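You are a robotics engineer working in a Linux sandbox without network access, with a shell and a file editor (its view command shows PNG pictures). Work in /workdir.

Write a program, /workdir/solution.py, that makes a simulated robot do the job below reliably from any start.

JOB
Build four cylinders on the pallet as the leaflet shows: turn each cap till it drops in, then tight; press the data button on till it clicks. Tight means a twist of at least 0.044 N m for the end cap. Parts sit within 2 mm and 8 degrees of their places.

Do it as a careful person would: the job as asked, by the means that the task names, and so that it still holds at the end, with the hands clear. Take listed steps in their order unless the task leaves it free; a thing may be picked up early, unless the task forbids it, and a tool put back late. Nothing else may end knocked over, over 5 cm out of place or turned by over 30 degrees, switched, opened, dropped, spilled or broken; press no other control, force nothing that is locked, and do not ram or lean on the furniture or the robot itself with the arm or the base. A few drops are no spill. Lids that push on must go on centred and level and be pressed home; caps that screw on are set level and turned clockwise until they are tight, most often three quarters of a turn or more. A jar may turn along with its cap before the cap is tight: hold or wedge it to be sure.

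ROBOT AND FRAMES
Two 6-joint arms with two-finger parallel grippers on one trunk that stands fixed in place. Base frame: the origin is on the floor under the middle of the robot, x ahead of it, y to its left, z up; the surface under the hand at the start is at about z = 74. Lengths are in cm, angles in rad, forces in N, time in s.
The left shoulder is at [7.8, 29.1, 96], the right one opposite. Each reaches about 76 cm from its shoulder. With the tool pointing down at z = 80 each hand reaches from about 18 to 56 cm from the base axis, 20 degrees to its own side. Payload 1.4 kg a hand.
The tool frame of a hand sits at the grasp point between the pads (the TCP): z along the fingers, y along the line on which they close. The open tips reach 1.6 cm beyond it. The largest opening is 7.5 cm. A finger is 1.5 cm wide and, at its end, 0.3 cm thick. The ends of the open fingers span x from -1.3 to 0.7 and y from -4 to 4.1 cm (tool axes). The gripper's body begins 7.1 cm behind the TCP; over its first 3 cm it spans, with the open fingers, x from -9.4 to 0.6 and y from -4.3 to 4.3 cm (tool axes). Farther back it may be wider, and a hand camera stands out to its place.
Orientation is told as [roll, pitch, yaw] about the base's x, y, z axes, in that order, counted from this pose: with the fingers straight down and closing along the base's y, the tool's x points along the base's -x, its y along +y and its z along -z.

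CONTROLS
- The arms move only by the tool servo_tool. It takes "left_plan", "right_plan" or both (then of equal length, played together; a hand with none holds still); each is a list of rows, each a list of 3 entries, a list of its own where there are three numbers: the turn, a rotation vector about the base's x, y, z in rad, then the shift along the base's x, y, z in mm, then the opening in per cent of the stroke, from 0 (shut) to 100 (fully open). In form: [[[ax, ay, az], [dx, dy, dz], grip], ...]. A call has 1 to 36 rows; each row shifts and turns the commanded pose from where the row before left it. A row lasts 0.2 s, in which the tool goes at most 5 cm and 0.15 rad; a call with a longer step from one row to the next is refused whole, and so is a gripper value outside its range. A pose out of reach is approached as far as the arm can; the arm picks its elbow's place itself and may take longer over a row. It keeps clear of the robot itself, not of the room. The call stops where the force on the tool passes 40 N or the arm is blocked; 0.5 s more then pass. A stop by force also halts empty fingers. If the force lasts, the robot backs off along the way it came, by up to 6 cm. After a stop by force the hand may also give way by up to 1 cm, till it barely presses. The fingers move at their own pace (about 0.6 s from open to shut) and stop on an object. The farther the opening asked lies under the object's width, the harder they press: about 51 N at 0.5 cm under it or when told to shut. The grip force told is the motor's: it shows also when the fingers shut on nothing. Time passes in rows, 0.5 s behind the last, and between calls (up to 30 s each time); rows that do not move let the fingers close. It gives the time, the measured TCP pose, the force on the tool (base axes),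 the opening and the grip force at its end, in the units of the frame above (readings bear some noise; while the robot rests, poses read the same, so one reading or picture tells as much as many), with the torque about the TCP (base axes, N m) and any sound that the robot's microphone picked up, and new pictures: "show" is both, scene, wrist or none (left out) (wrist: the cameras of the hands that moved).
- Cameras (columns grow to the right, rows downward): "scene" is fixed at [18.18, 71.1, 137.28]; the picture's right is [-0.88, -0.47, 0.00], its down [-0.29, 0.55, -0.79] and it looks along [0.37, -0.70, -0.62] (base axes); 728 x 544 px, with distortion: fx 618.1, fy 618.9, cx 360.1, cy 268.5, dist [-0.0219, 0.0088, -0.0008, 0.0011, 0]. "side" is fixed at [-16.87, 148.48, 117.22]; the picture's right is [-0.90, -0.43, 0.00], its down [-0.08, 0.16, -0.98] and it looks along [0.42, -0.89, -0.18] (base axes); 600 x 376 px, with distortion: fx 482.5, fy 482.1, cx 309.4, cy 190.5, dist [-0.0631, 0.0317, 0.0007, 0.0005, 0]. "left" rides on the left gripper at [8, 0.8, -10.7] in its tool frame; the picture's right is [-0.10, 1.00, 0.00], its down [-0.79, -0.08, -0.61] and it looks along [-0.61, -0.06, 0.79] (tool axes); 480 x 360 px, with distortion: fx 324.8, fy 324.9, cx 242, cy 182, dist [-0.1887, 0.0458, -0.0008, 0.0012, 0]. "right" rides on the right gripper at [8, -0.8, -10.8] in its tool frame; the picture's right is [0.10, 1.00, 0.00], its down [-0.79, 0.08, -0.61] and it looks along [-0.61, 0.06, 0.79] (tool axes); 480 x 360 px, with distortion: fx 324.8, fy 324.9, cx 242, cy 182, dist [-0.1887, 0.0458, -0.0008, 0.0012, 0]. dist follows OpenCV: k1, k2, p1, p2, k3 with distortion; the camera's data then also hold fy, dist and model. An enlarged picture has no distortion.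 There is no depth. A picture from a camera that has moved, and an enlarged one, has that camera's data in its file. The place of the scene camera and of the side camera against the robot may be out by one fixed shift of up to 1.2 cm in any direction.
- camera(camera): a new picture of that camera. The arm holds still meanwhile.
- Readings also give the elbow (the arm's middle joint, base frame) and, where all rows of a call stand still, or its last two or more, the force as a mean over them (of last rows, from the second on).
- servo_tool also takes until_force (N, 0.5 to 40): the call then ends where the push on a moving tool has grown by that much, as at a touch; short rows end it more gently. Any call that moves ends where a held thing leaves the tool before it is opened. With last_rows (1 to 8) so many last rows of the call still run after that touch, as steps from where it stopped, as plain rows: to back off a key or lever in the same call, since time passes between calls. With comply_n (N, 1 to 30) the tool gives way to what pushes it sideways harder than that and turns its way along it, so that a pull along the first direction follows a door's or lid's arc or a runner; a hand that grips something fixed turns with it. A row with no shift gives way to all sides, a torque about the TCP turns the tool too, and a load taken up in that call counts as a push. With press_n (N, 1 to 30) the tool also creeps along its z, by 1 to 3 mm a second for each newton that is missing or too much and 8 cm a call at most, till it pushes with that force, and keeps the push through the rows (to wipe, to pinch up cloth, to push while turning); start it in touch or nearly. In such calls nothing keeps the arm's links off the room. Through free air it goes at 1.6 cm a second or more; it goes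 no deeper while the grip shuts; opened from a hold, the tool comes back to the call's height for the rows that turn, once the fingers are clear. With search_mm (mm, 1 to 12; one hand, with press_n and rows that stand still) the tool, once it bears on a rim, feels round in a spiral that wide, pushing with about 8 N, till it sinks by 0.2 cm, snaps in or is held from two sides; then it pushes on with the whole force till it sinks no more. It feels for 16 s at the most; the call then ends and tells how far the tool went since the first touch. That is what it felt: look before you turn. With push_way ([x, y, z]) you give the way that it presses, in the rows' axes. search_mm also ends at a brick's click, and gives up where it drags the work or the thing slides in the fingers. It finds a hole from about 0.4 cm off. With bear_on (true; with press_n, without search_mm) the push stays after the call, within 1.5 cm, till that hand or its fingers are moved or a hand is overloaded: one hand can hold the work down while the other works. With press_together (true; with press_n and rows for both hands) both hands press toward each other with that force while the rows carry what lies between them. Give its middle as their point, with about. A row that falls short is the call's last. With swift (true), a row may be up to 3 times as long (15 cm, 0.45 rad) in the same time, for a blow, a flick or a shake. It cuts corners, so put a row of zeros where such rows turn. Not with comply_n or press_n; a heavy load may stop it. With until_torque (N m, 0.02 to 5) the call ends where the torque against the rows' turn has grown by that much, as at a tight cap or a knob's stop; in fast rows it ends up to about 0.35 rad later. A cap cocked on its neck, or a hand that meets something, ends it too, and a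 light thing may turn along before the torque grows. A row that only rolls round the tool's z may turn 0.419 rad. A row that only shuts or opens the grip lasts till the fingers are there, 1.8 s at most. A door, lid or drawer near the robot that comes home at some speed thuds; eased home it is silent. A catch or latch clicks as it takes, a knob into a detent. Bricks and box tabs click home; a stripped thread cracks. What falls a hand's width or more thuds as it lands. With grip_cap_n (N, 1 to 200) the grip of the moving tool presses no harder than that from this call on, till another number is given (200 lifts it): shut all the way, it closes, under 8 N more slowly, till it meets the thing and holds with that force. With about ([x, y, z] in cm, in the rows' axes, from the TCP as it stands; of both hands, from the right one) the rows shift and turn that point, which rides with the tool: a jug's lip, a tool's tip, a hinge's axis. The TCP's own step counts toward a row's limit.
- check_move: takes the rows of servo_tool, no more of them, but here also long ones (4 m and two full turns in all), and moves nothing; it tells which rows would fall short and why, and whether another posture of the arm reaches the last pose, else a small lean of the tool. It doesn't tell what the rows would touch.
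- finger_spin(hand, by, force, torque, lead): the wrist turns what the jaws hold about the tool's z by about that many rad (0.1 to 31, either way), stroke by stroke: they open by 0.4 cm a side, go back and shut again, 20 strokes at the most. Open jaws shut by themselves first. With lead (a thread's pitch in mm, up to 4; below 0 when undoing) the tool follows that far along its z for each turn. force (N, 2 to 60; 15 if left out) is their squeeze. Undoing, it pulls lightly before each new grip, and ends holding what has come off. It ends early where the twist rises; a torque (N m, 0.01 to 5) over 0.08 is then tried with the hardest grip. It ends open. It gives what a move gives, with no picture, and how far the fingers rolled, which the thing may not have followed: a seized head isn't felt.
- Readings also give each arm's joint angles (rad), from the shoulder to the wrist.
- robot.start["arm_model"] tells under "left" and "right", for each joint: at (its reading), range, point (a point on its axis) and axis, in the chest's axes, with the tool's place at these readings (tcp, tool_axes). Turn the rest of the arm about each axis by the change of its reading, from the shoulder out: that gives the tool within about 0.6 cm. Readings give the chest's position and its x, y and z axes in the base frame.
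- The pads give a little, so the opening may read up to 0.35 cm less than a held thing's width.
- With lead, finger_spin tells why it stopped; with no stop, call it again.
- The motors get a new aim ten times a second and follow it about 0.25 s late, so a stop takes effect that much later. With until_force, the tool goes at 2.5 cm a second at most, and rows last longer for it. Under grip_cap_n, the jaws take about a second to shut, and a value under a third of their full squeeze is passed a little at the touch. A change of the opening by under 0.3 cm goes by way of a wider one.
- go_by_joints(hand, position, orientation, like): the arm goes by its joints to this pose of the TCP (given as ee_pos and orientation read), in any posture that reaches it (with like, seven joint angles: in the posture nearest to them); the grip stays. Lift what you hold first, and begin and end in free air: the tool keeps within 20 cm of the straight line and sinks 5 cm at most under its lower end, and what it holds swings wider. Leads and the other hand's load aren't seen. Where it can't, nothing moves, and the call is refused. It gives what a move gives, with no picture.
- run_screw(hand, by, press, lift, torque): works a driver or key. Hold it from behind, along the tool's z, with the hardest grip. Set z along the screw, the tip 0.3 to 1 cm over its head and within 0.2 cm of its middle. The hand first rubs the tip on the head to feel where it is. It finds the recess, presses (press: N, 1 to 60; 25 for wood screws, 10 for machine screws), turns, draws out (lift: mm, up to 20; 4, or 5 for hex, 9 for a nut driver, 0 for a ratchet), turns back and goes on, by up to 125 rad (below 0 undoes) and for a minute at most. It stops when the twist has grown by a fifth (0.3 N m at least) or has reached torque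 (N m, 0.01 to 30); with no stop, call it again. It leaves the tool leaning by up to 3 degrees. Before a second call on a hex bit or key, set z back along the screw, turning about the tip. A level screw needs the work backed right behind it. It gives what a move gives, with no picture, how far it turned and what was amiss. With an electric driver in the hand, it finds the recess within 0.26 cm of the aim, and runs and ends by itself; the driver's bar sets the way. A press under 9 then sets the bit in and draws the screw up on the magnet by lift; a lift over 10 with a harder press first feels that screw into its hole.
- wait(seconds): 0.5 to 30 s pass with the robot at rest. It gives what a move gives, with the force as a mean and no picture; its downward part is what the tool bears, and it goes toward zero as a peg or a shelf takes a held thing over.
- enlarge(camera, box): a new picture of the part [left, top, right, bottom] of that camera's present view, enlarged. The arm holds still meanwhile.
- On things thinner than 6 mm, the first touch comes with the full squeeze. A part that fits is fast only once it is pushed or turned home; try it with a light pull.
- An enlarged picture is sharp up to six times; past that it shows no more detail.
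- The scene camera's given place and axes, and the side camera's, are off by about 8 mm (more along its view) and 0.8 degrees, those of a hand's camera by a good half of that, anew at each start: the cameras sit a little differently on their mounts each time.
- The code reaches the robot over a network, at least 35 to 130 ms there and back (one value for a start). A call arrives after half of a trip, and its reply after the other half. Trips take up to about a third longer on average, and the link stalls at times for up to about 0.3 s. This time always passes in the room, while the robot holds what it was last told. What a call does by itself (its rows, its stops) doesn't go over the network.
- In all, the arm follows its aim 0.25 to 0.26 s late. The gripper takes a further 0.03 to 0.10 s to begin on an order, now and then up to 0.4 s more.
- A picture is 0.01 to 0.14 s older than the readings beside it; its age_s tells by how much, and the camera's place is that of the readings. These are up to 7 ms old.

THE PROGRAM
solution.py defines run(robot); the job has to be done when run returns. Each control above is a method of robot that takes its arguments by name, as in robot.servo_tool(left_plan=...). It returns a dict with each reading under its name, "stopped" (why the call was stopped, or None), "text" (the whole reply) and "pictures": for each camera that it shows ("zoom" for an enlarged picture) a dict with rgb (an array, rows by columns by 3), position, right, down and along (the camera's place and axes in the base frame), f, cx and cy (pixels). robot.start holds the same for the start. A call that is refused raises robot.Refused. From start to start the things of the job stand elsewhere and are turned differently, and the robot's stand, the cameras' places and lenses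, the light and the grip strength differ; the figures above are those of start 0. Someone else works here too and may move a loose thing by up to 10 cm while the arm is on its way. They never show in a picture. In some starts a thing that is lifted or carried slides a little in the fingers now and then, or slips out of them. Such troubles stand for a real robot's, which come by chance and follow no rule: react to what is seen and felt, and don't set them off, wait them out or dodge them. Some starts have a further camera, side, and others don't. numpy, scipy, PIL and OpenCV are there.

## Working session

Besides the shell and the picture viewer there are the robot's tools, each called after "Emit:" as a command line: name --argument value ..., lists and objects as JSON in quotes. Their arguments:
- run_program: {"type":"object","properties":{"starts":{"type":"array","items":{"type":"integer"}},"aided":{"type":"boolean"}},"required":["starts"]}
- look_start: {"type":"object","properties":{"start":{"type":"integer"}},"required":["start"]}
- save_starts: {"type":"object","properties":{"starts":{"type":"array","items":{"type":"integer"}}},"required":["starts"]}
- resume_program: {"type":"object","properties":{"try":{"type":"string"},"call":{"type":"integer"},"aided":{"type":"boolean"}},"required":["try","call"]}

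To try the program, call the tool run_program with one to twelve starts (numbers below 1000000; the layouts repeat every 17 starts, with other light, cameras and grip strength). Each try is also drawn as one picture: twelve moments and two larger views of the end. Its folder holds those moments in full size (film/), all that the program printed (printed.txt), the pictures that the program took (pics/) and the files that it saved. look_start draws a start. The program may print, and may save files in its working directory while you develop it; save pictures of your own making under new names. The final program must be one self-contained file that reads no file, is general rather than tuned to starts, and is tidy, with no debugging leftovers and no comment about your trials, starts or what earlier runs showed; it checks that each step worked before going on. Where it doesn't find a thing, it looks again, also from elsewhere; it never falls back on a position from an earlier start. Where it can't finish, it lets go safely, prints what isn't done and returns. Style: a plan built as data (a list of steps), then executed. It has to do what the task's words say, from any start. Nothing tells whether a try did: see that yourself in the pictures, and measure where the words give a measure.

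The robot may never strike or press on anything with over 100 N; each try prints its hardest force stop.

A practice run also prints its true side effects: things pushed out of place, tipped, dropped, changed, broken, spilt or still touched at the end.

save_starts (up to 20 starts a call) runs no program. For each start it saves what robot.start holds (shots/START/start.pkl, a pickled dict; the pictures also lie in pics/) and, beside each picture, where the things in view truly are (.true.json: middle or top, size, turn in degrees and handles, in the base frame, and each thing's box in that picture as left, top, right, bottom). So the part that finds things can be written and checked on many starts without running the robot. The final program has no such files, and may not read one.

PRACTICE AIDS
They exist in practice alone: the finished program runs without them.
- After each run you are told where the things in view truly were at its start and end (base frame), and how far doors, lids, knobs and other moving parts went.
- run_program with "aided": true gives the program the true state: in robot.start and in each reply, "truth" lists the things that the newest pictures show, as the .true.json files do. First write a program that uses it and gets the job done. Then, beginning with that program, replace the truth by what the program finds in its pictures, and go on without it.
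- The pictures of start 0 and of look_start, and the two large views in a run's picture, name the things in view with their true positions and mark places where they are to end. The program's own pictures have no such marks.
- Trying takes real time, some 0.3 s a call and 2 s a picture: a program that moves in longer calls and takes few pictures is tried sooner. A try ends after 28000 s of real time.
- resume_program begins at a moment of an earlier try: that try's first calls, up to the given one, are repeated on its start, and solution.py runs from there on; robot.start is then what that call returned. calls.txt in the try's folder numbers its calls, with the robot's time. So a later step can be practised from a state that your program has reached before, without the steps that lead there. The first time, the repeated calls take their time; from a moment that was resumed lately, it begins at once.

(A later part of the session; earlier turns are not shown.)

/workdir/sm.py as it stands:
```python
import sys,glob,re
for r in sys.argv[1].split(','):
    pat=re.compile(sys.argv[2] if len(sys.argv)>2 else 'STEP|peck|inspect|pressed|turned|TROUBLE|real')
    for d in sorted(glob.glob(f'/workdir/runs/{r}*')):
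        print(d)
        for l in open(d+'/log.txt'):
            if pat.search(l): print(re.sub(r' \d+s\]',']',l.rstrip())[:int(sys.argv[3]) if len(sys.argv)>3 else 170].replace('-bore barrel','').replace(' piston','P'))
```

```bash
cd /workdir && python3 sm.py 047_start76 '.' 250 | awk '/^\[114[0-9]\]/{f=1} /^\[116[3-9]\]/{f=0} f' | grep -v '   fit ' | cut -c1-330 | head -40; echo .....; python3 sm.py 047_start73 '.' 200 | awk '/^\[23[0-9]\]/{f=1} /^\[26[3-9]\]/{f=0} f' | grep -v '   fit .*pallet' | head -60
```

```text
[1140]     l 11 d [-1.01,0.3,-2.64] w [0.01,0.0,-0.0] -> [28.15,-1.75,79.91] F [2.3,-3.9,-1.9] T [0.03,0.0,-0.03] g 5.64 0.0  left hand out of reach, approached as far as the arm can: row 4 (row 4: the arm would meet the robot's body; short by 0.5 cm
[1141]     l 7 d [-0.82,0.16,-3.85] w [0.01,0.0,-0.0] -> [28.15,-1.7,79.9] F [0.7,-1.5,-0.9] T [-0.01,-0.01,0.02] g 5.64 0.0  left hand out of reach, approached as far as the arm can: row 1 (row 1: the arm would meet the robot's body; short by 0.7 cm
[1142]     l 6 d [-0.63,0.01,-3.28] w [0.01,0.0,-0.0] -> [28.16,-1.7,79.9] F [0.6,-0.1,-1.7] T [-0.02,-0.02,-0.02] g 5.64 0.0  left hand out of reach, approached as far as the arm can: row 1 (row 1: the arm would meet the robot's body; short by 0.6 c
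[1143]     l 5 d [-0.45,-0.13,-2.72] w [0.0,0.0,-0.0] -> [28.16,-1.7,79.9] F [0.0,-0.3,-0.6] T [-0.03,-0.01,-0.02] g 5.64 0.0  left hand out of reach, approached as far as the arm can: row 1 (row 1: the arm would meet the robot's body; short by 0.6 c
[1144]     l 4 d [-0.26,-0.28,-2.15] w [0.0,0.0,-0.0] -> [28.16,-1.7,79.9] F [-0.6,0.1,-0.6] T [0.0,-0.01,0.01] g 5.64 0.1  left hand out of reach, approached as far as the arm can: row 1 (row 1: the arm would meet the robot's body; short by 0.6 cm a
[1145]     l 3 d [-0.07,-0.42,-1.58] w [0.0,0.0,0.0] -> [28.17,-1.84,79.97] F [0.0,2.7,-0.3] T [-0.05,-0.03,-0.03] g 5.64 0.1  left hand out of reach, approached as far as the arm can: row 1 (row 1: the arm would meet the robot's body; short by 0.4 c
[1146]     l 2 d [0.0,-0.0,-1.19] w [-0.0,-0.0,-0.0] -> [28.27,-2.04,79.62] F [-0.8,-0.6,1.2] T [0.04,0.0,-0.05] g 5.64 0.1  left hand out of reach, approached as far as the arm can: row 2 (row 2: the arm would meet the robot's body; short by 0.4 cm 
[1146] grasp err [0.9,-0.28,3.62]
[1147]     l 12 d [-0.92,0.29,-3.41] w [0.01,0.0,-0.0] -> [28.13,-1.87,80.7] F [0.0,0.5,-0.6] T [-0.04,0.0,-0.02] g 5.64 0.1  left hand out of reach, approached as far as the arm can: row 4 (row 4: the arm would meet the robot's body; short by 0.5 cm
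[1148]     l 8 d [-0.78,0.17,-4.59] w [0.01,0.0,-0.0] -> [28.13,-1.87,80.71] F [0.8,1.4,-1.3] T [-0.02,-0.03,-0.03] g 5.64 0.0  left hand out of reach, approached as far as the arm can: row 1 (row 1: the arm would meet the robot's body; short by 0.6 
[1149]     l 7 d [-0.64,0.05,-3.99] w [0.01,0.0,-0.0] -> [28.13,-1.88,80.71] F [0.4,0.7,-1.1] T [-0.02,-0.04,-0.03] g 5.64 0.1  left hand out of reach, approached as far as the arm can: row 1 (row 1: the arm would meet the robot's body; short by 0.7 
[1150]     l 6 d [-0.5,-0.07,-3.39] w [0.01,0.0,-0.0] -> [28.13,-1.88,80.71] F [-0.3,1.1,-0.3] T [-0.02,-0.04,-0.03] g 5.64 0.1  left hand out of reach, approached as far as the arm can: row 1 (row 1: the arm would meet the robot's body; short by 0.7
[1151]     l 5 d [-0.36,-0.18,-2.78] w [0.0,0.0,-0.0] -> [28.13,-1.89,80.71] F [0.3,-0.3,-1.1] T [-0.03,-0.01,-0.02] g 5.64 0.0  left hand out of reach, approached as far as the arm can: row 1 (row 1: the arm would meet the robot's body; short by 0.6
[1152]     l 4 d [-0.22,-0.3,-2.18] w [0.0,0.0,-0.0] -> [28.24,-1.83,80.67] F [-0.3,-0.7,1.5] T [0.03,0.01,0.04] g 5.64 0.0  left hand out of reach, approached as far as the arm can: row 1 (row 1: the arm would meet the robot's body; short by 0.6 cm 
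[1153]     l 3 d [-0.07,-0.42,-1.58] w [0.0,0.0,0.0] -> [28.15,-1.89,80.73] F [1.0,-0.7,-0.2] T [-0.02,0.01,-0.05] g 5.64 0.1  left hand out of reach, approached as far as the arm can: row 1 (row 1: the arm would meet the robot's body; short by 0.6 c
[1154]     l 2 d [0.0,-0.0,-1.19] w [0.0,0.0,0.0] -> [28.15,-1.89,80.74] F [-0.6,-0.7,-0.3] T [0.01,-0.03,-0.03] g 5.64 0.0  left hand out of reach, approached as far as the arm can: row 1 (row 1: the arm would meet the robot's body; short by 0.6 cm 
[1155]     l 1 d [0.0,-0.0,-0.59] w [0.0,0.0,0.0] -> [28.15,-1.9,80.74] F [0.9,0.0,-0.6] T [-0.02,0.01,-0.04] g 5.64 0.0  left hand out of reach, approached as far as the arm can: row 1 (row 1: the arm would meet the robot's body; short by 0.6 cm and
[1155] TROUBLE the left arm was stopped: out of reach
[1156]     l 3 d [0.0,0.0,0.0] w [0.0,0.0,0.0] -> [28.14,-1.91,80.78] F [-0.2,1.4,-0.4] T [-0.04,-0.02,-0.01] g 6.65 0.1
[1157]     l 8 d [0.01,-0.02,4.95] w [-0.0,-0.0,-0.0] -> [28.18,-1.88,85.68] F [0.2,1.0,-1.0] T [-0.02,-0.03,-0.03] g 6.65 0.1
[1158]     l 28 d [0.35,20.52,14.27] w [-0.44,0.09,2.18] -> [28.31,18.37,100.03] F [1.0,-0.2,1.1] T [-0.01,0.05,-0.1] g 7.49 0.1
[1160]   level l q [0.466,-0.244,0.0,1.958,1.063,1.545,-0.014] offs [0.0,0.9,-1.5,4.2,1.7,1.1] skew [0.05,-0.28,-0.02] sag -0.02 P
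.....
[230]   level l q [0.838,0.583,0.0,1.716,0.459,1.534,-0.002] offs [0.0,0.7,-1.7,0.3,0.7,-2.0] skew [-0.21,0.51,0.08] sag -0.06 P
[230]   fit 230 narrow [36.0,-3.69,77.58] moved [-0.04,0.03,0.13] tilt [0.0,-0.2] q 0.87 143
[230]   fit 230 narrow [36.0,-3.68,77.59] moved [-0.05,0.04,-0.56] tilt [0.1,-0.2] q 0.85 143
[230] inspect narrow [-0.04,0.03,0.13] [0.04,-0.15] 0.87 143 True barrel 35.0,-3.4 z78.7 y172 t0
[230] SNAP 6
[230] STEP 6 wide at pocket 2
[231]     l 25 d [-12.98,42.25,17.26] w [0.1,0.15,1.18] -> [21.9,39.16,99.82] F [-0.6,-0.8,-0.5] T [0.02,-0.01,0.05] g 4.9 0.1
[232]     r 15 d [0.04,28.48,-18.25] w [-0.04,0.18,1.15] -> [22.07,-11.53,82.02] F [0.2,0.5,2.7] T [-0.05,0.07,0.04] g 5.63 0.1
[233]   fit 233 wide [21.13,-10.19,74.12] moved [-0.15,-0.17,0.12] tilt [0.7,-1.1] q 0.89 169
[233]   level r q [0.853,0.271,0.0,2.197,0.679,1.559,-0.045] offs [0.0,0.2,-1.1,0.4,0.4,3.3] skew [0.75,0.34,0.0] sag -0.15 T
[234]     r 3 d [-1.14,0.7,-3.03] w [0.01,0.0,0.02] -> [21.18,-10.88,78.97] F [1.1,-1.3,2.0] T [-0.05,0.03,0.05] g 5.63 0.0
[235]   fit 235 wide [21.13,-10.15,74.0] moved [-0.12,0.19,0.0] tilt [-0.0,-0.2] q 0.93 169
[235]   level r q [0.894,0.346,0.0,2.251,0.545,1.555,-0.023] offs [0.0,0.2,-1.1,0.4,0.4,3.4] skew [0.82,0.49,-0.0] sag -0.15 T
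[236]     r 3 d [-0.32,0.17,-2.06] w [0.01,0.0,-0.0] -> [21.08,-10.93,78.5] F [0.3,-0.2,0.1] T [-0.01,0.02,0.05] g 5.63 0.1  right hand out of reach, approached as far as the arm can: row 2 (row 2: th
[237]     r 1 d [-0.11,0.06,-0.69] w [0.0,0.0,-0.0] -> [21.07,-10.93,78.5] F [0.2,0.4,0.5] T [-0.02,-0.01,0.01] g 5.63 0.1  right hand out of reach, approached as far as the arm can: row 1 (row 1: the
[237] grasp err [0.17,-0.26,1.65]
[238]     r 9 d [-0.18,0.24,-1.43] w [0.01,0.0,-0.0] -> [20.92,-10.95,79.72] F [0.1,-0.9,-0.6] T [0.0,-0.04,0.01] g 5.63 0.0  right hand out of reach, approached as far as the arm can: row 4 (row 4: t
[239]     r 5 d [0.01,0.17,-2.66] w [0.0,0.0,-0.0] -> [20.92,-10.94,79.72] F [0.0,-0.3,-1.2] T [0.04,-0.01,0.01] g 5.63 0.1  right hand out of reach, approached as far as the arm can: row 1 (row 1: th
[240]     r 4 d [0.21,0.11,-2.12] w [0.0,0.0,-0.0] -> [20.92,-10.94,79.72] F [1.1,0.5,-0.7] T [0.03,0.02,0.04] g 5.63 0.0  right hand out of reach, approached as far as the arm can: row 1 (row 1: the 
[241]     r 3 d [0.41,0.05,-1.58] w [0.0,0.0,-0.0] -> [21.33,-10.68,78.43] F [-0.9,0.7,2.1] T [-0.07,0.08,-0.06] g 5.63 0.0
[241] grasp err [0.43,-0.01,1.58]
[242]     r 9 d [-0.44,-0.01,-1.36] w [0.0,0.01,-0.0] -> [21.08,-10.8,79.47] F [0.5,0.5,1.7] T [-0.04,0.01,-0.03] g 5.63 0.0  right hand out of reach, approached as far as the arm can: row 5 (row 5: t
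[243]     r 4 d [0.12,0.02,-2.1] w [0.0,0.0,-0.0] -> [21.08,-10.81,79.48] F [0.8,0.0,0.6] T [-0.01,0.01,0.02] g 5.63 0.1  right hand out of reach, approached as far as the arm can: row 1 (row 1: the a
[244]     r 3 d [0.41,0.04,-1.58] w [0.0,0.0,-0.0] -> [21.46,-10.72,77.94] F [0.5,1.9,-0.4] T [-0.09,-0.01,-0.07] g 5.63 0.1
[244] grasp err [0.57,-0.05,1.09]
[245]     r 9 d [-0.57,0.03,-0.87] w [0.0,0.0,-0.0] -> [21.04,-10.92,79.11] F [0.3,0.5,-0.4] T [-0.04,-0.05,0.03] g 5.63 0.0  right hand out of reach, approached as far as the arm can: row 5 (row 5: t
[246]     r 4 d [0.08,0.03,-1.94] w [0.0,0.0,-0.0] -> [21.01,-10.91,79.11] F [0.7,0.2,0.0] T [0.02,0.0,0.0] g 5.63 0.1  right hand out of reach, approached as far as the arm can: row 1 (row 1: the arm
[247]     r 3 d [0.41,0.04,-1.58] w [0.0,0.0,-0.0] -> [21.49,-10.67,77.62] F [-0.3,1.0,1.6] T [-0.08,0.03,-0.05] g 5.63 0.0
[247] grasp err [0.6,0.0,0.76]
[248]     r 8 d [-0.6,-0.02,-0.55] w [0.0,0.0,-0.0] -> [21.02,-10.91,78.8] F [1.1,0.7,-0.6] T [-0.04,-0.01,0.03] g 5.63 0.1  right hand out of reach, approached as far as the arm can: row 5 (row 5: th
[249]     r 3 d [0.41,0.04,-1.58] w [0.0,0.0,-0.0] -> [21.38,-10.59,77.51] F [0.4,0.0,-0.5] T [-0.03,0.0,-0.02] g 5.63 0.0
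[249] grasp err [0.49,0.09,0.65]
[250]     r 8 d [-0.49,-0.1,-0.44] w [0.0,0.0,-0.0] -> [21.03,-10.87,78.75] F [1.0,1.3,-0.5] T [-0.02,0.0,0.0] g 5.63 0.1  right hand out of reach, approached as far as the arm can: row 5 (row 5: the 
[251]     r 3 d [0.41,0.04,-1.58] w [0.0,0.0,-0.0] -> [21.34,-10.75,77.42] F [-0.2,0.3,0.7] T [-0.04,0.01,0.0] g 5.63 0.1
[251] grasp err [0.45,-0.07,0.56]
[252]     r 8 d [-0.45,0.06,-0.35] w [0.0,0.0,-0.0] -> [21.13,-10.82,78.68] F [0.6,0.8,-0.6] T [-0.03,-0.05,0.07] g 5.63 0.0  right hand out of reach, approached as far as the arm can: row 5 (row 5: t
[253]     r 3 d [0.41,0.04,-1.58] w [0.0,0.0,-0.0] -> [21.39,-10.61,77.31] F [-0.4,0.2,2.2] T [-0.06,0.03,-0.04] g 5.63 0.1
[253] grasp err [0.5,0.07,0.45]
[254]     r 8 d [-0.5,-0.08,-0.24] w [0.0,0.0,-0.0] -> [21.02,-10.81,78.64] F [1.0,0.6,-1.1] T [-0.02,-0.01,-0.04] g 5.63 0.0  right hand out of reach, approached as far as the arm can: row 5 (row 5: 
[255]     r 3 d [0.41,0.04,-1.58] w [0.0,0.0,-0.0] -> [21.25,-10.64,77.34] F [-2.2,-3.6,1.8] T [-0.09,0.04,0.0] g 5.63 0.0
[255] grasp err [0.36,0.04,0.48]
[256]     r 2 d [-0.0,-0.0,-0.31] w [-0.0,-0.0,0.0] -> [21.32,-10.66,76.99] F [-0.7,-0.4,0.7] T [-0.05,-0.01,0.0] g 5.63 0.1
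[256] grasp err [0.43,0.02,0.12]
[257]     r 8 d [-0.43,-0.03,0.08] w [-0.0,-0.0,0.0] -> [20.99,-10.79,78.39] F [0.6,-0.5,-0.7] T [0.0,-0.02,0.01] g 5.63 0.0  right hand out of reach, approached as far as the arm can: row 5 (row 5: t
[258]     r 3 d [0.41,0.04,-1.58] w [0.0,0.0,-0.0] -> [21.3,-10.64,77.15] F [-0.8,0.7,0.5] T [-0.02,0.03,-0.02] g 5.63 0.0
[258] grasp err [0.41,0.04,0.28]
[259]     r 1 d [-0.0,-0.0,-0.18] w [-0.0,-0.0,0.0] -> [21.32,-10.6,76.96] F [-0.3,1.0,-0.2] T [-0.04,0.04,-0.02] g 5.63 0.1
[259] TROUBLE the fingers did not get round the wide
[260]     r 3 d [0.0,0.0,0.0] w [0.0,0.0,0.0] -> [21.3,-10.7,76.89] F [0.2,0.8,0.3] T [-0.03,0.02,-0.05] g 6.61 0.0
[261]     r 8 d [0.03,0.04,4.93] w [0.0,0.0,-0.0] -> [21.32,-10.8,81.33] F [0.0,0.0,-2.1] T [0.03,-0.07,-0.06] g 6.61 0.1
[262]     r 10 d [6.13,-9.0,18.39] w [0.18,-0.24,-0.4] -> [27.58,-19.69,99.7] F [-0.1,0.6,-0.8] T [0.05,-0.04,-0.02] g 7.51 0.1
```

```bash
cd /workdir && python3 sm.py 047_start73 'hover|peck|TROUBLE|grip' 200 | awk '/^\[3[5-9][0-9]\]/{f=1} /^\[52[0-9]\]/{f=0} f' | grep -v ' grip ' | head -60; python3 sm.py 047_start80 'pallet \[.*\] -?[0-9.]+ \[|STEP [01] |  [lr] [0-9]+ d' 200 | head -24 | cut -c1-330
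```

```text
[353] TROUBLE the largeP is not where it was seen
[367]     r 6 d [0.0,0.0,0.0] w [0.0,0.0,0.0] -> [30.42,13.55,77.11] F [-0.0,0.2,0.3] T [0.0,0.01,-0.01] g 0.67 28.1 {'grip_cap_n': 15.0}
[376] hover largeP [0.24,-0.22,0.55] [0.83,-0.57] [0.0,0.0,0.0]
[379] hover largeP [-0.09,0.11,0.38] [0.29,-0.79] [0.0,0.0,0.0]
[382] hover largeP [0.02,0.0,0.37] [-0.06,-0.17] [0.0,0.0,0.0]
[385] peck largeP [-0.04,-0.03,-0.05] [0.13,-0.18] barrel 41.6,-3.4 z78.7 y-171 t0
[388] hover largeP [0.02,0.11,0.37] [-0.02,-0.24] [0.06,0.05,0.0]
[391] hover largeP [0.05,0.04,0.44] [0.17,0.17] [0.06,0.05,0.0]
[394] peck largeP [-0.07,-0.05,-0.04] [-0.03,-0.13] barrel 41.6,-3.4 z78.7 y-171 t0
[397] hover largeP [0.1,0.09,0.4] [0.13,0.37] [0.09,0.08,0.0]
[400] peck largeP [-0.13,-0.1,0.08] [0.45,0.33] barrel 41.6,-3.4 z78.7 y-171 t0
[403] hover largeP [0.05,-0.02,0.36] [-0.35,0.39] [0.09,0.09,0.0]
[406] hover largeP [0.07,0.02,0.3] [-0.55,0.26] [0.09,0.09,0.0]
[409] peck largeP [-0.04,-0.11,0.05] [-0.21,1.18] barrel 41.6,-3.4 z78.7 y-171 t0
[412] hover largeP [-0.04,0.08,0.44] [-0.01,-0.89] [0.03,0.08,0.0]
[415] peck largeP [-0.1,0.04,0.01] [0.38,-0.99] barrel 41.6,-3.4 z78.7 y-171 t0
[418] hover largeP [0.13,-0.01,0.32] [-0.01,-0.3] [0.13,0.05,0.0]
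[421] peck largeP [0.23,0.06,-0.07] [-0.46,-0.64] barrel 41.6,-3.4 z78.7 y-171 t0
[424] hover largeP [0.16,0.08,0.29] [0.42,0.29] [0.05,0.12,0.0]
[427] hover largeP [0.15,0.22,0.51] [0.27,0.19] [0.05,0.12,0.0]
[430] hover largeP [-0.01,0.14,0.4] [-0.37,-0.1] [0.05,0.12,0.0]
[433] peck largeP [0.02,0.16,-0.08] [-0.43,-0.24] barrel 41.6,-3.3 z78.7 y-171 t0
[436] hover largeP [0.01,0.13,0.42] [0.05,0.32] [0.03,0.01,0.0]
[439] hover largeP [0.07,0.0,0.44] [-0.05,-0.05] [0.03,0.01,0.0]
[442] peck largeP [0.03,-0.04,-0.08] [-0.0,0.31] barrel 41.6,-3.3 z78.7 y-171 t0
[445] hover largeP [0.09,-0.04,0.26] [-0.08,-0.16] [0.12,0.08,0.0]
[448] hover largeP [0.18,0.04,0.44] [-0.11,-0.18] [0.12,0.08,0.0]
[451] peck largeP [0.12,-0.04,-0.06] [-0.09,0.4] barrel 41.7,-3.3 z78.7 y-171 t0
[454] hover largeP [0.04,-0.03,0.38] [-0.2,-0.49] [0.01,0.09,0.0]
[457] hover largeP [0.05,0.06,0.37] [0.42,0.0] [0.01,0.09,0.0]
[460] peck largeP [-0.09,-0.04,0.02] [0.7,0.02] barrel 41.7,-3.3 z78.7 y-171 t0
[463] hover largeP [0.11,0.08,0.4] [-0.22,-0.24] [0.1,0.02,0.0]
[466] peck largeP [-0.09,-0.07,0.05] [-0.18,-0.12] barrel 41.7,-3.3 z78.7 y-171 t0
[469] hover largeP [-0.05,0.08,0.24] [-0.05,-0.27] [0.1,0.13,0.0]
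[472] hover largeP [0.15,0.21,0.49] [0.24,0.22] [0.1,0.13,0.0]
[475] hover largeP [0.15,0.2,0.53] [-0.09,-0.02] [0.1,0.13,0.0]
[478] peck largeP [-0.12,-0.01,0.04] [0.38,0.24] barrel 41.7,-3.3 z78.7 y-171 t0
[479] TROUBLE the largeP would not go in
[498]     r 6 d [0.0,0.0,0.0] w [0.0,0.0,0.0] -> [33.61,-24.08,76.63] F [-0.5,0.0,0.7] T [0.0,0.01,-0.02] g 0.67 22.6 {'grip_cap_n': 15.0}
[507] hover largeP [0.0,0.05,0.52] [-0.87,-0.11] [0.0,0.0,0.0]
[510] peck largeP [0.0,0.0,-0.15] [-0.17,0.03] barrel 41.7,-3.3 z78.7 y-171 t0
[513] hover largeP [0.11,0.01,0.33] [-0.48,0.2] [0.08,0.05,0.0]
[516] peck largeP [0.17,0.01,-0.73] [-0.33,0.15] barrel 41.7,-3.3 z78.7 y-171 t0
/workdir/runs/047_start80
[0] STEP 0 find the pallet and the parts
[1]     l 19 d [-4.92,33.17,-1.49] w [0.05,-0.15,0.3] -> [22.13,39.92,100.06] F [0.8,0.6,1.1] T [0.03,-0.01,0.01] g 7.5 0.0
[2]     r 8 d [-3.25,6.97,2.71] w [-0.02,-0.19,-0.3] -> [21.93,-39.96,99.92] F [-0.3,-1.4,-0.6] T [0.0,0.02,0.08] g 7.5 0.0
[3]     l 1 d [0.06,0.03,-0.06] w [-0.01,-0.0,0.0] -> [22.12,39.97,100.05] F [1.5,-0.4,0.1] T [0.03,0.02,0.04] g 7.5 0.0
[4]     l 2 d [0.0,0.0,0.0] w [0.0,0.0,0.0] -> [22.12,39.97,99.98] F [0.1,-0.6,-0.5] T [0.02,0.04,0.02] g 7.0 0.0
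[6]     l 2 d [0.0,0.0,0.0] w [0.0,0.0,0.0] -> [22.2,39.97,99.98] F [1.2,0.5,0.8] T [0.01,0.03,-0.01] g 2.04 0.0
[8]     l 1 d [-0.03,-0.03,0.04] w [0.0,0.0,-0.0] -> [22.19,39.98,100.0] F [0.1,0.1,0.4] T [0.0,0.01,0.0] g 2.04 0.0
[9]     r 1 d [0.26,0.05,0.08] w [-0.0,-0.01,-0.0] -> [22.28,-39.82,99.95] F [-0.2,1.0,1.6] T [0.07,0.11,-0.05] g 7.5 0.1
[10]     r 2 d [0.0,0.0,0.0] w [0.0,0.0,0.0] -> [22.34,-39.8,99.97] F [-0.7,0.2,-0.6] T [-0.01,0.01,-0.05] g 7.0 0.0
[12]     r 2 d [0.0,0.0,0.0] w [0.0,0.0,0.0] -> [22.39,-39.83,100.04] F [-0.7,0.2,-1.0] T [-0.01,0.0,0.0] g 1.96 0.0
[14]     r 1 d [-0.18,-0.04,-0.05] w [-0.0,0.01,-0.0] -> [22.33,-39.86,99.98] F [3.2,-0.1,3.8] T [0.06,0.08,-0.03] g 1.96 0.0
[17]     l 12 d [5.41,-20.4,0.0] w [-0.0,-0.11,-0.75] -> [27.26,19.64,99.82] F [-1.2,1.2,-0.2] T [-0.04,0.05,0.01] g 7.5 0.0
[25]     l 12 d [-5.09,20.32,0.19] w [0.01,0.11,0.75] -> [22.59,39.93,100.14] F [-0.7,-1.2,-2.5] T [0.07,-0.01,0.02] g 7.5 0.1
[26]     r 12 d [5.27,20.32,0.02] w [0.0,-0.1,0.75] -> [27.36,-19.74,99.95] F [-1.0,0.1,-0.7] T [0.0,0.0,-0.01] g 7.46 0.1
[60]     r 12 d [-4.68,-20.33,-0.38] w [-0.0,0.09,-0.75] -> [23.12,-39.87,99.72] F [-1.8,1.1,-4.3] T [-0.08,-0.05,0.01] g 7.46 0.1
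[84]     l 11 d [1.76,-25.37,0.86] w [0.04,0.22,-0.99] -> [24.52,14.37,101.2] F [-1.2,1.6,-1.5] T [-0.12,-0.11,0.0] g 7.5 0.0
[115]     l 14 d [0.18,26.9,-0.92] w [-0.04,-0.32,0.99] -> [24.4,41.41,100.3] F [0.4,0.0,2.9] T [0.01,0.03,0.01] g 7.5 0.1
[116]     r 15 d [1.52,25.76,0.78] w [-0.04,0.23,0.99] -> [24.55,-14.22,100.47] F [-1.6,-2.0,-1.3] T [0.02,-0.06,-0.02] g 7.46 0.1
[139]     r 9 d [1.94,-15.69,0.07] w [0.01,-0.04,-0.7] -> [26.27,-29.63,100.59] F [-3.2,0.5,-2.5] T [-0.04,-0.03,-0.04] g 7.46 0.1
[177]     r 6 d [-3.67,-10.42,-1.0] w [-0.03,-0.2,-0.3] -> [22.72,-40.19,99.68] F [0.8,-0.2,0.2] T [-0.02,0.01,-0.06] g 7.46 0.0
[178]     l 8 d [4.43,-11.58,0.44] w [-0.06,0.16,-0.29] -> [28.95,30.15,100.33] F [-2.2,1.3,-1.7] T [0.0,0.0,0.03] g 7.5 0.2
[211]     l 11 d [16.09,-12.33,-0.9] w [-0.03,-0.29,-0.31] -> [44.94,17.54,99.75] F [-1.5,1.2,-0.8] T [-0.06,-0.05,-0.03] g 7.5 0.1
[236]     l 19 d [-20.25,23.77,0.51] w [0.02,0.12,0.63] -> [24.7,41.38,100.17] F [-0.6,-0.7,-0.6] T [0.02,-0.02,0.02] g 7.5 0.0Traceback (most recent call last):
  File "/workdir/sm.py", line 7, in <module>
    if pat.search(l): print(re.sub(r' \d+s\]',']',l.rstrip())[:int(sys.argv[3]) if len(sys.argv)>3 else 170].replace('-bore barrel','').replace(' piston','P'))
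                      ~~~~~^^^^^^^^^^^^^^^^^^^^^^^^^^^^^^^^^^^^^^^^^^^^^^^^^^^^^^^^^^^^^^^^^^^^^^^^^^^^^^^^^^^^^^^^^^^^^^^^^^^^^^^^^^^^^^^^^^^^^^^^^^^^^^^^^^^^
BrokenPipeError: [Errno 32] Broken pipe
```

```bash
cd /workdir && ls && cat build.py && wc -l src/*.py && grep -n "hangs.good" src/*.py
```

```text
an1.py
an10.py
an11.py
an12.py
an13.py
an14.py
an15.py
an16.py
an17.py
an18.py
an19.py
an2.py
an20.py
an21.py
an22.py
an3.py
an4.py
an5.py
an6.py
an7.py
an8.py
an9.py
build.py
cal.py
cal1.py
cal2.pkl
cal2.py
cal3.py
dev.py
e1.py
e10.py
e11.py
e12.py
e13.py
e2.py
e3.py
e4.py
e5.py
e6.py
e7.py
e8.py
e9.py
ed.py
explib.py
fit0.py
geo1.py
geo2.py
geo3.py
geo4.py
geo5.py
kin.py
m.png
mk.sh
mont.py
offline.py
pics
pv.py
runs
shots
showlog.py
sm.py
solution.py
src
src_031
src_033
src_035
src_040
src_043
src_044
src_047
st.py
start0
t1.py
t10.py
t11.pkl
t11.py
t2.py
t20.py
t3.py
t4.py
t5.py
t6.py
t7.py
t8.py
t9.py
top.py
top2.py
truthof.py
view
vis0.py
x.py
x1.py
x2.py
x3.py
x4.py
x5.py
xlib.py
y1.py
y2.py
y3.py
y4.py
"""build.py final | build.py exp.py [RUN CALL] [noov]"""
import sys,glob,pickle,base64
src=''.join(open(f).read() for f in sorted(glob.glob('/workdir/src/[a-z]_*.py')))
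open('/workdir/solution.py','w').write('def run(robot): print("BUILD FAILED")\n'); a=sys.argv[1:]
ov='noov' not in a; a=[x for x in a if x!='noov']
import re
if a[0]=='final': src=re.sub(r'(?m)^ *say\(.*\n','',src)
else:
    state,call='',0
    if len(a)>1:
        S=pickle.load(open(sorted(glob.glob(f'/workdir/runs/{a[1]}*/snaps.pkl'),key=len)[0],'rb')); call=int(a[2]); state=base64.b64encode(pickle.dumps(S[call])).decode(); print('resume',S[call][0])
    src+=f'\nSTATE="{state}"\nCALL0={call}\nOVERLAYS={ov}\n'+open('/workdir/dev.py').read()+open(a[0]).read()
compile(src,'s','exec'); open('/workdir/solution.py','w').write(src)
   344 src/a_base.py
   463 src/b_vision.py
   384 src/c_hand.py
   139 src/d_route.py
   643 src/e_job.py
  1973 total
src/e_job.py:475:            if hangs.good(max(0.65, stays.quality + 0.15)):
```

```bash
cd /workdir && cat src/c_hand.py
```

```text
# --------------------------------------------------------------------------------------- hands

@functools.lru_cache(maxsize=64)
def hand_points(opening, sign):
    """Balls [x, y, z, radius] in the tool frame that stand for the fingers, body and camera."""
    def line(a, b, count):
        return np.linspace(a, b, count)
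    balls = [[[8.7, 0.9 * sign, -11.6, 2.0], [4.0, 0.0, -14.0, 2.0], [-4.4, 0.0, -14.0, 3.8]]]
    for s in (1, -1):
        y = s * (opening / 2 + 0.15)
        balls += [line([0.45, y, 1.45, 0.15], [0.3, y + s * 0.3, -1.1, 0.35], 5),
                  line([0.3, y + s * 0.3, -1.1, 0.35], [-0.2, y + s * 1.9, -6.4, 0.9], 6),
                  line([-0.55, y, 1.45, 0.15], [-4.7, y + s * 0.2, -3.0, 0.4], 8),
                  line([-4.7, y + s * 0.2, -3.0, 0.4], [-8.9, y + s * 0.4, -5.4, 1.2], 5),
                  line([0.0, s * 3.7, -7.7, 0.7], [-8.8, s * 3.7, -7.7, 0.7], 6)]
    return np.vstack(balls + [line([-8.8, -3.0, -7.7, 0.7], [-8.8, 3.0, -7.7, 0.7], 4)])


def linkage(model, angles):
    """The tool's pose at these joint angles, by the robot's arm model, and its Jacobian."""
    chain, axes, points = Pose(), [], []
    for joint, angle in zip(JOINTS, angles):
        axis, point = unit(np.array(model["axis"][joint])), np.array(model["point"][joint])
        axes.append(chain.R @ axis)
        points.append(chain @ point)
        chain = chain @ Pose().turned(rot(axis * (angle - model["at"][joint])), point)
    tool = chain @ Pose(model["tcp"], rot(rotvec(np.transpose(model["tool_axes"]))))
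    return tool, np.vstack([np.cross(axes, tool.p - points).T, np.transpose(axes)])


def joint_angles(model, angles, wanted):
    """The joint angles, found from these, at which the model's tool comes closest to the pose."""
    weights = np.repeat([1.0, 20.0], 3)
    for _ in range(14):
        tool, jacobian = linkage(model, angles)
        slopes = jacobian * weights[:, None]
        miss = np.r_[wanted.p - tool.p, rotvec(wanted.R @ tool.R.T)] * weights
        step = np.linalg.solve(slopes.T @ slopes + 4.0 * np.eye(6), slopes.T @ miss)
        angles = angles + step / max(1.0, np.abs(step).max() / 0.35)
        if np.abs(step).max() < 0.005:
            break
    return angles


def grasp_pose(kind, place, yaw, lean):
    """The tool's pose with a part that stands at the place between the fingertips."""
    axes = tool_axes(yaw, lean)
    pinch = [0.3 * np.clip(lean / 0.35, -1, 1), 0.0, TIP_Z]
    return Pose(place + UP * (kind.height - kind.bite) - axes @ pinch, axes)


def backed_off(pose, distance):
    return pose.shifted(distance * unit(UP - pose.axis))


def rows_between(a, b, pace):
    """Rows of (turn, shift) that lead from one pose to the other at `pace` cm a row."""
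    turn, shift = rotvec(b.R @ a.R.T), b.p - a.p
    if not (norm(shift) < 60.0 and TABLE - 12.0 < b.p[2] < TABLE + 40.0):
        raise Trouble("an arm was about to leave its work space")
    count = int(max(norm(shift) / pace, norm(turn) / min(0.08 * pace, 0.14))) + 1
    return [(turn / count, shift / count)] * count


class Hand(Eye):
    """An arm with its gripper and camera. Its pose is the reading, put right by what it sees."""

    def __init__(self, robot, side):
        super().__init__(robot, side)
        self.sign = 1.0 if side == "left" else -1.0
        self.base = np.array(robot.start["chest position"]) + [6.0, 30.0 * self.sign, 0.0]
        self.model = robot.start["arm_model"][side]
        self.offsets, self.doubt = np.zeros(6), np.diag(PLAY ** 2)     # of the joints from their readings
        self.learnt_at = np.full(6, np.inf)    # the joint angles at which these were last learnt
        self.skew, self.sag, self.mount = np.eye(3), 0.0, Pose()       # what they leave unexplained
        self.load = 0.0                        # the force with which it is told to press down
        self.clicked = False                   # whether a click was heard as it moved
        self.note(robot.start)
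        self.mount = self.told_mount = self.pose.inv() @ told_pose(robot.start["pictures"][side])
        self.locate(self.reading)
        self.opening = self.width
        self.kind, self.grip = None, None      # what it holds, and its pose in the tool frame

    def note(self, reply):
        self.reply = reply
        self.width = reply[f"{self.name}_grip_width"]
        self.force = np.array(reply[f"{self.name}_force"])
        self.clicked |= any(sound in str(reply.get("heard")) for sound in ("click", "snap"))
        self.angles = np.array(reply[f"{self.name}_joint angles"])[JOINTS]
        axes = Rotation.from_euler("xyz", reply[f"{self.name}_orientation"]).as_matrix() @ DOWNWARD
        self.locate(Pose(reply[f"{self.name}_ee_pos"], axes))

    def locate(self, reading):
        self.reading = reading
        told, true = (linkage(self.model, self.angles + offsets)[0] for offsets in (0.0, self.offsets))
        pose = reading @ told.inv() @ true
        self.pose = Pose(pose.p + UP * self.sag, pose.R @ self.skew)
        self.camera = self.pose @ self.mount

    def viewpoint(self, picture):
        self.locate(told_pose(picture) @ self.told_mount.inv())    # the arm may have settled since
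        return self.camera

    @property
    def part(self):
        return self.pose @ self.grip

    @property
    def lowest(self):
        """The height of the lowest corner of the fingertips."""
        return min((self.pose @ finger_corners(side, self.width)[0])[:, 2].min() for side in (1, -1))

    def fingers(self):
        return [solid(self.pose @ body, 0.04) for side in (1, -1) for body in finger_corners(side, self.width)]

    def solids(self):
        beam = solid(list(itertools.product(*zip(*BEAM))), 0.3)
        return self.fingers() + [beam] + ([self.kind.hull(self.part, 0.04)] if self.kind else [])

    def learn(self, seen, z, noise):
        """Updates the joints' offsets, as a Kalman filter does, by a thing that stands upright at z."""
        jacobian = linkage(self.model, self.angles + self.offsets)[1]
        lever = np.cross(jacobian[3:].T, seen.p - self.pose.p)
        slopes = np.vstack([jacobian[3:5], jacobian[2] + lever[:, 2]])
        miss = np.r_[rotvec(turn_onto(seen.axis, UP))[:2], z - seen.p[2]]
        spread = slopes @ self.doubt @ slopes.T + np.diag(noise ** 2)
        spread *= max(1.0, miss @ np.linalg.solve(spread, miss) / 9.0)     # a wild one counts less
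        gain = self.doubt @ slopes.T @ np.linalg.inv(spread)
        self.offsets = self.offsets + gain @ miss
        self.doubt = self.doubt - gain @ slopes @ self.doubt + np.diag((0.01 * PLAY) ** 2)
        self.learnt_at = self.angles
        self.locate(self.reading)

    def level(self, seen, z):
        news, seen = min(1.0, np.abs(self.angles - self.learnt_at).max() / 0.4), self.pose.inv() @ seen
        self.skew, self.sag = np.eye(3), 0.0
        self.locate(self.reading)
        if news > 0.2:
            noise = np.array([0.008, 0.008, 0.2] if z == PLATE else [0.02, 0.02, 0.35])
            self.learn(self.pose @ seen, z, noise / np.sqrt(news))
        turn = turn_onto((self.pose @ seen).axis, UP)
        self.skew = rot(rotvec(self.pose.R.T @ turn @ self.pose.R))
        self.sag = z - (self.pose @ seen).turned(turn, self.pose.p).p[2]
        self.locate(self.reading)
        return self.pose @ seen

    def posture(self, pose):
        """For a pose of the tool: the wrist's distance from the shoulder, its bend past its end, its roll."""
        wrist = pose @ [-4.4, 0.0, -16.65] - self.base
        out = unit(wrist * [1, 1, 0])
        lean = np.arctan2(pose.axis @ out, -pose.axis[2])
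        far = wrist @ out - 2.0 - 7.38 * np.sin(lean)
        high = wrist[2] + 7.38 * np.cos(lean)
        span = np.hypot(far, high)
        elbow = np.arccos(np.clip((span ** 2 + 25.23 ** 2 - 26.4 ** 2) / (2 * span * 25.23), -1.0, 1.0))
        bend = np.arctan2(high, far) - elbow - lean - 0.21 - self.offsets[3]
        return span, bend, wrap(yaw_and_lean(pose.R)[0] - bearing(out))

    def reaches(self, pose, spare):
        """Whether the joints can take the tool there, with `spare` cm of the arm's length left."""
        span, bend, roll = self.posture(pose)
        return bool(14.0 < span < 51.4 - spare and bend < -0.04 * spare and abs(roll) < 1.85)

    def unease(self, pose):
        """A cost for coming near the end of the arm's stretch or of the wrist's bend."""
        span, bend, _ = self.posture(pose)
        return 0.2 * max(0.0, span - 47.0) ** 2 + 12.0 * max(0.0, bend + 0.12)

    def polar(self, pose):
        """A pose as distance from the arm's axis, bearing, height, yaw beyond the bearing, lean."""
        out = pose.p - self.base
        yaw, lean = yaw_and_lean(pose.R)
        return np.array([norm(out[:2]), bearing(out), pose.p[2], wrap(yaw - bearing(out)), lean])

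    def from_polar(self, far, angle, z, yaw, lean):
        return Pose(self.base * [1, 1, 0] + far * heading(angle) + z * UP, tool_axes(angle + yaw, lean))

    def mirrored(self, far, angle, z, yaw, lean):
        """This hand's counterpart of a pose of the left hand."""
        return self.from_polar(far, self.sign * angle, z, self.sign * yaw, lean)

    def send(self, rows, **options):
        """Plays rows of (turn, shift in cm); returns why they were stopped, or None."""
        grip = float(np.clip(100 * self.opening / STROKE, 0, 100))
        shortfalls = 0
        while rows:
            plan = [[[float(a) for a in turn], [10 * float(d) for d in shift], grip] for turn, shift in rows[:36]]
            self.note(self.call(self.robot.servo_tool, **{f"{self.name}_plan": plan}, **options))
            short = re.search(r"out of reach.*?row (\d+)", self.reply["text"])     # such a row is the call's last
            rows, shortfalls = rows[int(short[1]) if short else 36:], shortfalls + bool(short)
            if self.reply["stopped"] or shortfalls > 8:
                return self.reply["stopped"] or "out of reach"
        return None

    def aim(self, goal, load=0.0):
        """The reading to send the soft arm to, so that the tool is at the goal and presses down so hard."""
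        angles = self.angles + self.offsets
        angles = joint_angles(self.model, angles, linkage(self.model, angles)[0] @ self.pose.inv() @ goal)
        true, jacobian = linkage(self.model, angles)
        wrench = -load * np.r_[UP, np.cross(TIP_Z * goal.axis, UP)]
        told, _ = linkage(self.model, angles - self.offsets + jacobian.T @ wrench / STIFFNESS)
        return Pose(goal.p - UP * self.sag, goal.R @ self.skew.T) @ true.inv() @ told

    def move(self, *goals, pace=3.0):
        """Goes through the poses in straight lines, at `pace` cm a row; stretched, the arm would swing."""
        way, rows = [self.reading] + [self.aim(goal) for goal in goals], []
        for a, b in zip(way, way[1:]):
            span = max(self.posture(a)[0], self.posture(b)[0])
            rows += rows_between(a, b, min(pace, np.interp(span, [45.0, 49.0], [3.0, 1.2])))
        stopped = self.send(rows)
        if stopped:
            raise Trouble(f"the {self.name} arm was stopped: {stopped}")

    def dip(self, goal, rise, fall):
        """Rises, moves as from here to the goal, and comes down, always from the same side.

        Coming the same way each time leaves the joints' friction the same, so small moves are true.
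        """
        out = unit((self.pose.p - self.base) * [1, 1, 0])
        top = goal.shifted(UP * rise)
        self.move(self.pose.shifted(UP * rise), top.shifted(0.3 * (np.cross(UP, out) - out)),
                  top.shifted(-0.4 * UP), top.shifted(-fall * UP), pace=0.7)

    def settle(self, goal, leeway=0.0):
        """Comes down to a pose that is near, and puts right what the soft joints leave over."""
        self.move(goal, pace=0.8)
        for slack in np.linspace(0.2, 0.45, 10):
            off = self.pose.p - goal.p
            say("grasp err", off)
            if off[2] > 0.2 and self.force[2] > 8.0:       # a finger has come down on something
                return False
            if norm(off[:2]) > slack or off[2] < -0.7 * slack - leeway:
                self.dip(goal, 1.8, 1.6)
            elif off[2] > 0.5 * slack + leeway:
                self.move(self.pose.shifted(-UP * min(0.65 * off[2], 0.5)), pace=0.3)
            else:
                return True
        return False

    def strongest(self, goal):
        """The hardest that the fingertips can press at the goal."""
        return 10.0 * GIVE / norm(self.aim(goal, 10.0).p - self.aim(goal).p)

    def press(self, *stages, pace=0.6, **options):
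        """Goes through (pose, load) stages, pressing straight down; returns why it stopped, or None."""
        way = [self.aim(*stage) for stage in ((self.pose, self.load),) + stages]
        stopped = self.send([row for a, b in zip(way, way[1:]) for row in rows_between(a, b, pace)],
                            **options)
        self.load = 0.0 if stopped else stages[-1][1]
        return stopped

    def rise(self, height):
        """Takes any load off, and goes straight up."""
        self.press((self.pose, 0.0), (self.pose.shifted(UP * height), 0.0), pace=0.8)

    def rest(self, rows=1, **options):
        return self.send([(np.zeros(3), np.zeros(3))] * rows, **options)

    def open(self, width, **options):
        self.opening = width
        self.rest(2, **options)

    def way_point(self, far, angle, z, yaw, lean):
        """A pose on the way: clear of the beam and the shoulder, leaning as much as its reach asks for."""
        far = max(far, np.interp(z, [93.0, 99.0], [21.5 + 9.0 * lean, 0.0]))
        balls = hand_points(STROKE, self.sign)
        pose = self.from_polar(far, angle, z, yaw, lean)
        while (box_distance(pose @ balls[:, :3], *BEAM) - balls[:, 3]).min() < 2.0:
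            pose = pose.shifted([0.5, 0.0, 0.0])
        poses = [Pose(pose.p, tool_axes(angle + yaw, lean + more)) for more in np.arange(0.0, 0.6, 0.05)]
        return next((pose for spare in (1.5, 0.5) for pose in poses if self.reaches(pose, spare)), poses[0])

    def travel(self, goal, opening=None):
        """Goes up, draws in, swings round, reaches out and comes down to the goal."""
        a, b = self.polar(self.pose), self.polar(goal)
        way = []
        if norm((goal.p - self.pose.p)[:2]) > 5.0 or abs(a[3] - b[3]) > 0.6:
            near = min(a[0], b[0], 44.0 if abs(a[1] - b[1]) > 0.12 else np.inf)
            stops = [a, np.r_[a[:2], max(a[2], CRUISE), a[3:]],
                     np.r_[min(a[0], near), a[1], max(a[2], CRUISE), a[3], min(a[4], max(b[4], 0.3))],
                     np.r_[min(b[0], near), b[1], max(b[2], CRUISE), b[3], min(b[4], max(a[4], 0.3))],
                     np.r_[b[:2], max(b[2], CRUISE), b[3:]]]
            for start, end in zip(stops, stops[1:]):
                count = int(np.abs((end - start) * [1, start[0], 1, 25, 25]).max() / 7 + 0.99)
                way += [self.way_point(*stop) for stop in np.linspace(start, end, count + 1)[1:]]
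        self.opening = self.opening if opening is None else opening
        self.move(*way, goal, pace=3.0)
        if norm(goal.p - self.pose.p) > 0.9 and self.force[2] < 8.0:
            self.move(goal)
        if norm(goal.p - self.pose.p) > 2.0:
            raise Trouble(f"the {self.name} arm did not get where it was sent")

    def find_fingers(self):
        """Fits the fingers' outlines at two openings; the match shows how the camera sits off its place."""
        views = []
        for width in (7.0, 2.0):
            self.open(width)
            shot = self.look((self.pose @ [0.6, 0.0, 0.0], 0.375 * self.width + 1.7))
            shot.camera = self.told_mount
            views.append((shot, shot.rgb, lambda eye, w=self.width: finger_outline(w), lambda pose: []))
        match = fit_fingers(views)
        say("fingers", self.name, match.pose.p, match.quality)
        return match

    def calibrate(self, poses):
        """Learns where the camera sits, from the first of these poses at which the fingers show well."""
        best = Match(Pose())
        for pose in poses:
            if not best.good(0.75):
                self.travel(pose)
                best = max(best, self.find_fingers(), key=lambda match: match.quality)
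        if not best.good(0.55):
            raise Trouble(f"the {self.name} hand's camera does not show its fingers")
        self.mount = best.pose.inv() @ self.told_mount
        self.locate(self.reading)

    def find_part(self, kind, place, screen, others=()):
        """The pose of a part of this kind on the table near the place, and not one of the others."""
        for balls, reach in (([kind.ball(place, 2.5)], 3.5), ([], 13.0)):
            shot = self.look(*balls)
            near = [spot for spot in candidates(shot, kind, around(place, reach))
                    if all(norm(spot - other) > min(2.5, norm(spot - place)) for other in others)]
            for other in sorted(near, key=lambda spot: norm(spot - place))[:4] + [place] * len(balls):
                match = self.examine(shot, kind, other, 0.6, screen)
                if match:
                    return self.level(match.pose, TABLE)
        return None

    def grasp(self, kind, seen, yaw, lean, screen):
        """Closes in on a part that was seen from the hover, grips and lifts it; False if it is gone."""
        gap = kind.bite + 0.9
        self.move(backed_off(grasp_pose(kind, seen.p, yaw, lean), gap), pace=1.2)
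        shot = self.look(kind.ball(seen.p, 0.6))
        match = fit_part(shot, kind, seen, [0.3, 0.3, 0.3, 0.02, 0.02, 1.0], 0.5, self.solids() + screen)
        if not match.good():
            self.move(backed_off(self.pose, HOVER - gap), pace=1.2)
            return False
        seen = self.level(match.pose, TABLE)
        if not self.settle(grasp_pose(kind, seen.p, yaw, lean)):
            raise Trouble(f"the fingers did not get round the {kind.name}")
        self.opening = 0.0
        self.rest(6, grip_cap_n=kind.squeeze)
        self.kind, self.grip = kind, self.pose.inv() @ seen
        for _ in range(3):                     # till it shows over the pallet
            self.move(backed_off(self.pose, 2.5), pace=1.0)
            if hidden(self.part @ circle(kind.radius, kind.height), self.camera.p, screen).mean() < 0.4:
                break
        self.check_hold(solids=screen)
        return True

    def holds(self):
        return self.kind is not None and -0.5 < self.width - self.kind.width < 0.4

    def check_hold(self, shot=None, solids=()):
        """Makes sure that the part is still held, and sees how it lies in the fingers."""
        kind = self.kind
        if not self.holds():
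            raise Trouble(f"the {kind.name} is not in the fingers")
        shot = shot or self.look(kind.ball(self.part.p, 0.6))
        solids, pinch = self.fingers() + list(solids), self.pose @ (UP * TIP_Z)
        match = fit_part(shot, kind, self.part, [0.3, 0.3, 0.3, 0.06, 0.06, 1.0], 0.3, solids)
        for pivot in 0.15 * np.array([0, 1, -1, 2, -2, 3, -3]):
            if not match.good(0.7):            # it may have slid or pivoted
                guess = self.part.turned(rot(pivot * self.pose.R[:, 1]), pinch)
                other = fit_part(shot, kind, guess, [0.9, 0.9, 0.9, 0.06, 0.06, 1.0], 0.9, solids)
                between = abs((self.pose.inv() @ other.pose @ (UP * (kind.height - kind.bite)))[1]) < 0.25
                if between and other.good(max(0.72, match.quality + 0.15)):
                    match = other
        if not match.good(0.45):
            raise Trouble(f"the {kind.name} is not seen in the fingers")
        self.grip = self.pose.inv() @ match.pose
        say("grip", self.grip @ (UP * (kind.height - kind.bite)), self.grip.axis, self.width)

    def placing(self, point):
        """The tool's pose at which the held part stands upright on the point."""
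        part = self.part
        return self.pose.turned(turn_onto(part.axis, UP), part.p).shifted(point - part.p)

    def release(self):
        gap = 0.55 if self.kind is SPRING else 1.0         # wider, the tips could catch in the barrel
        self.opening, self.kind = self.width + gap, None
        self.rest(4)
```

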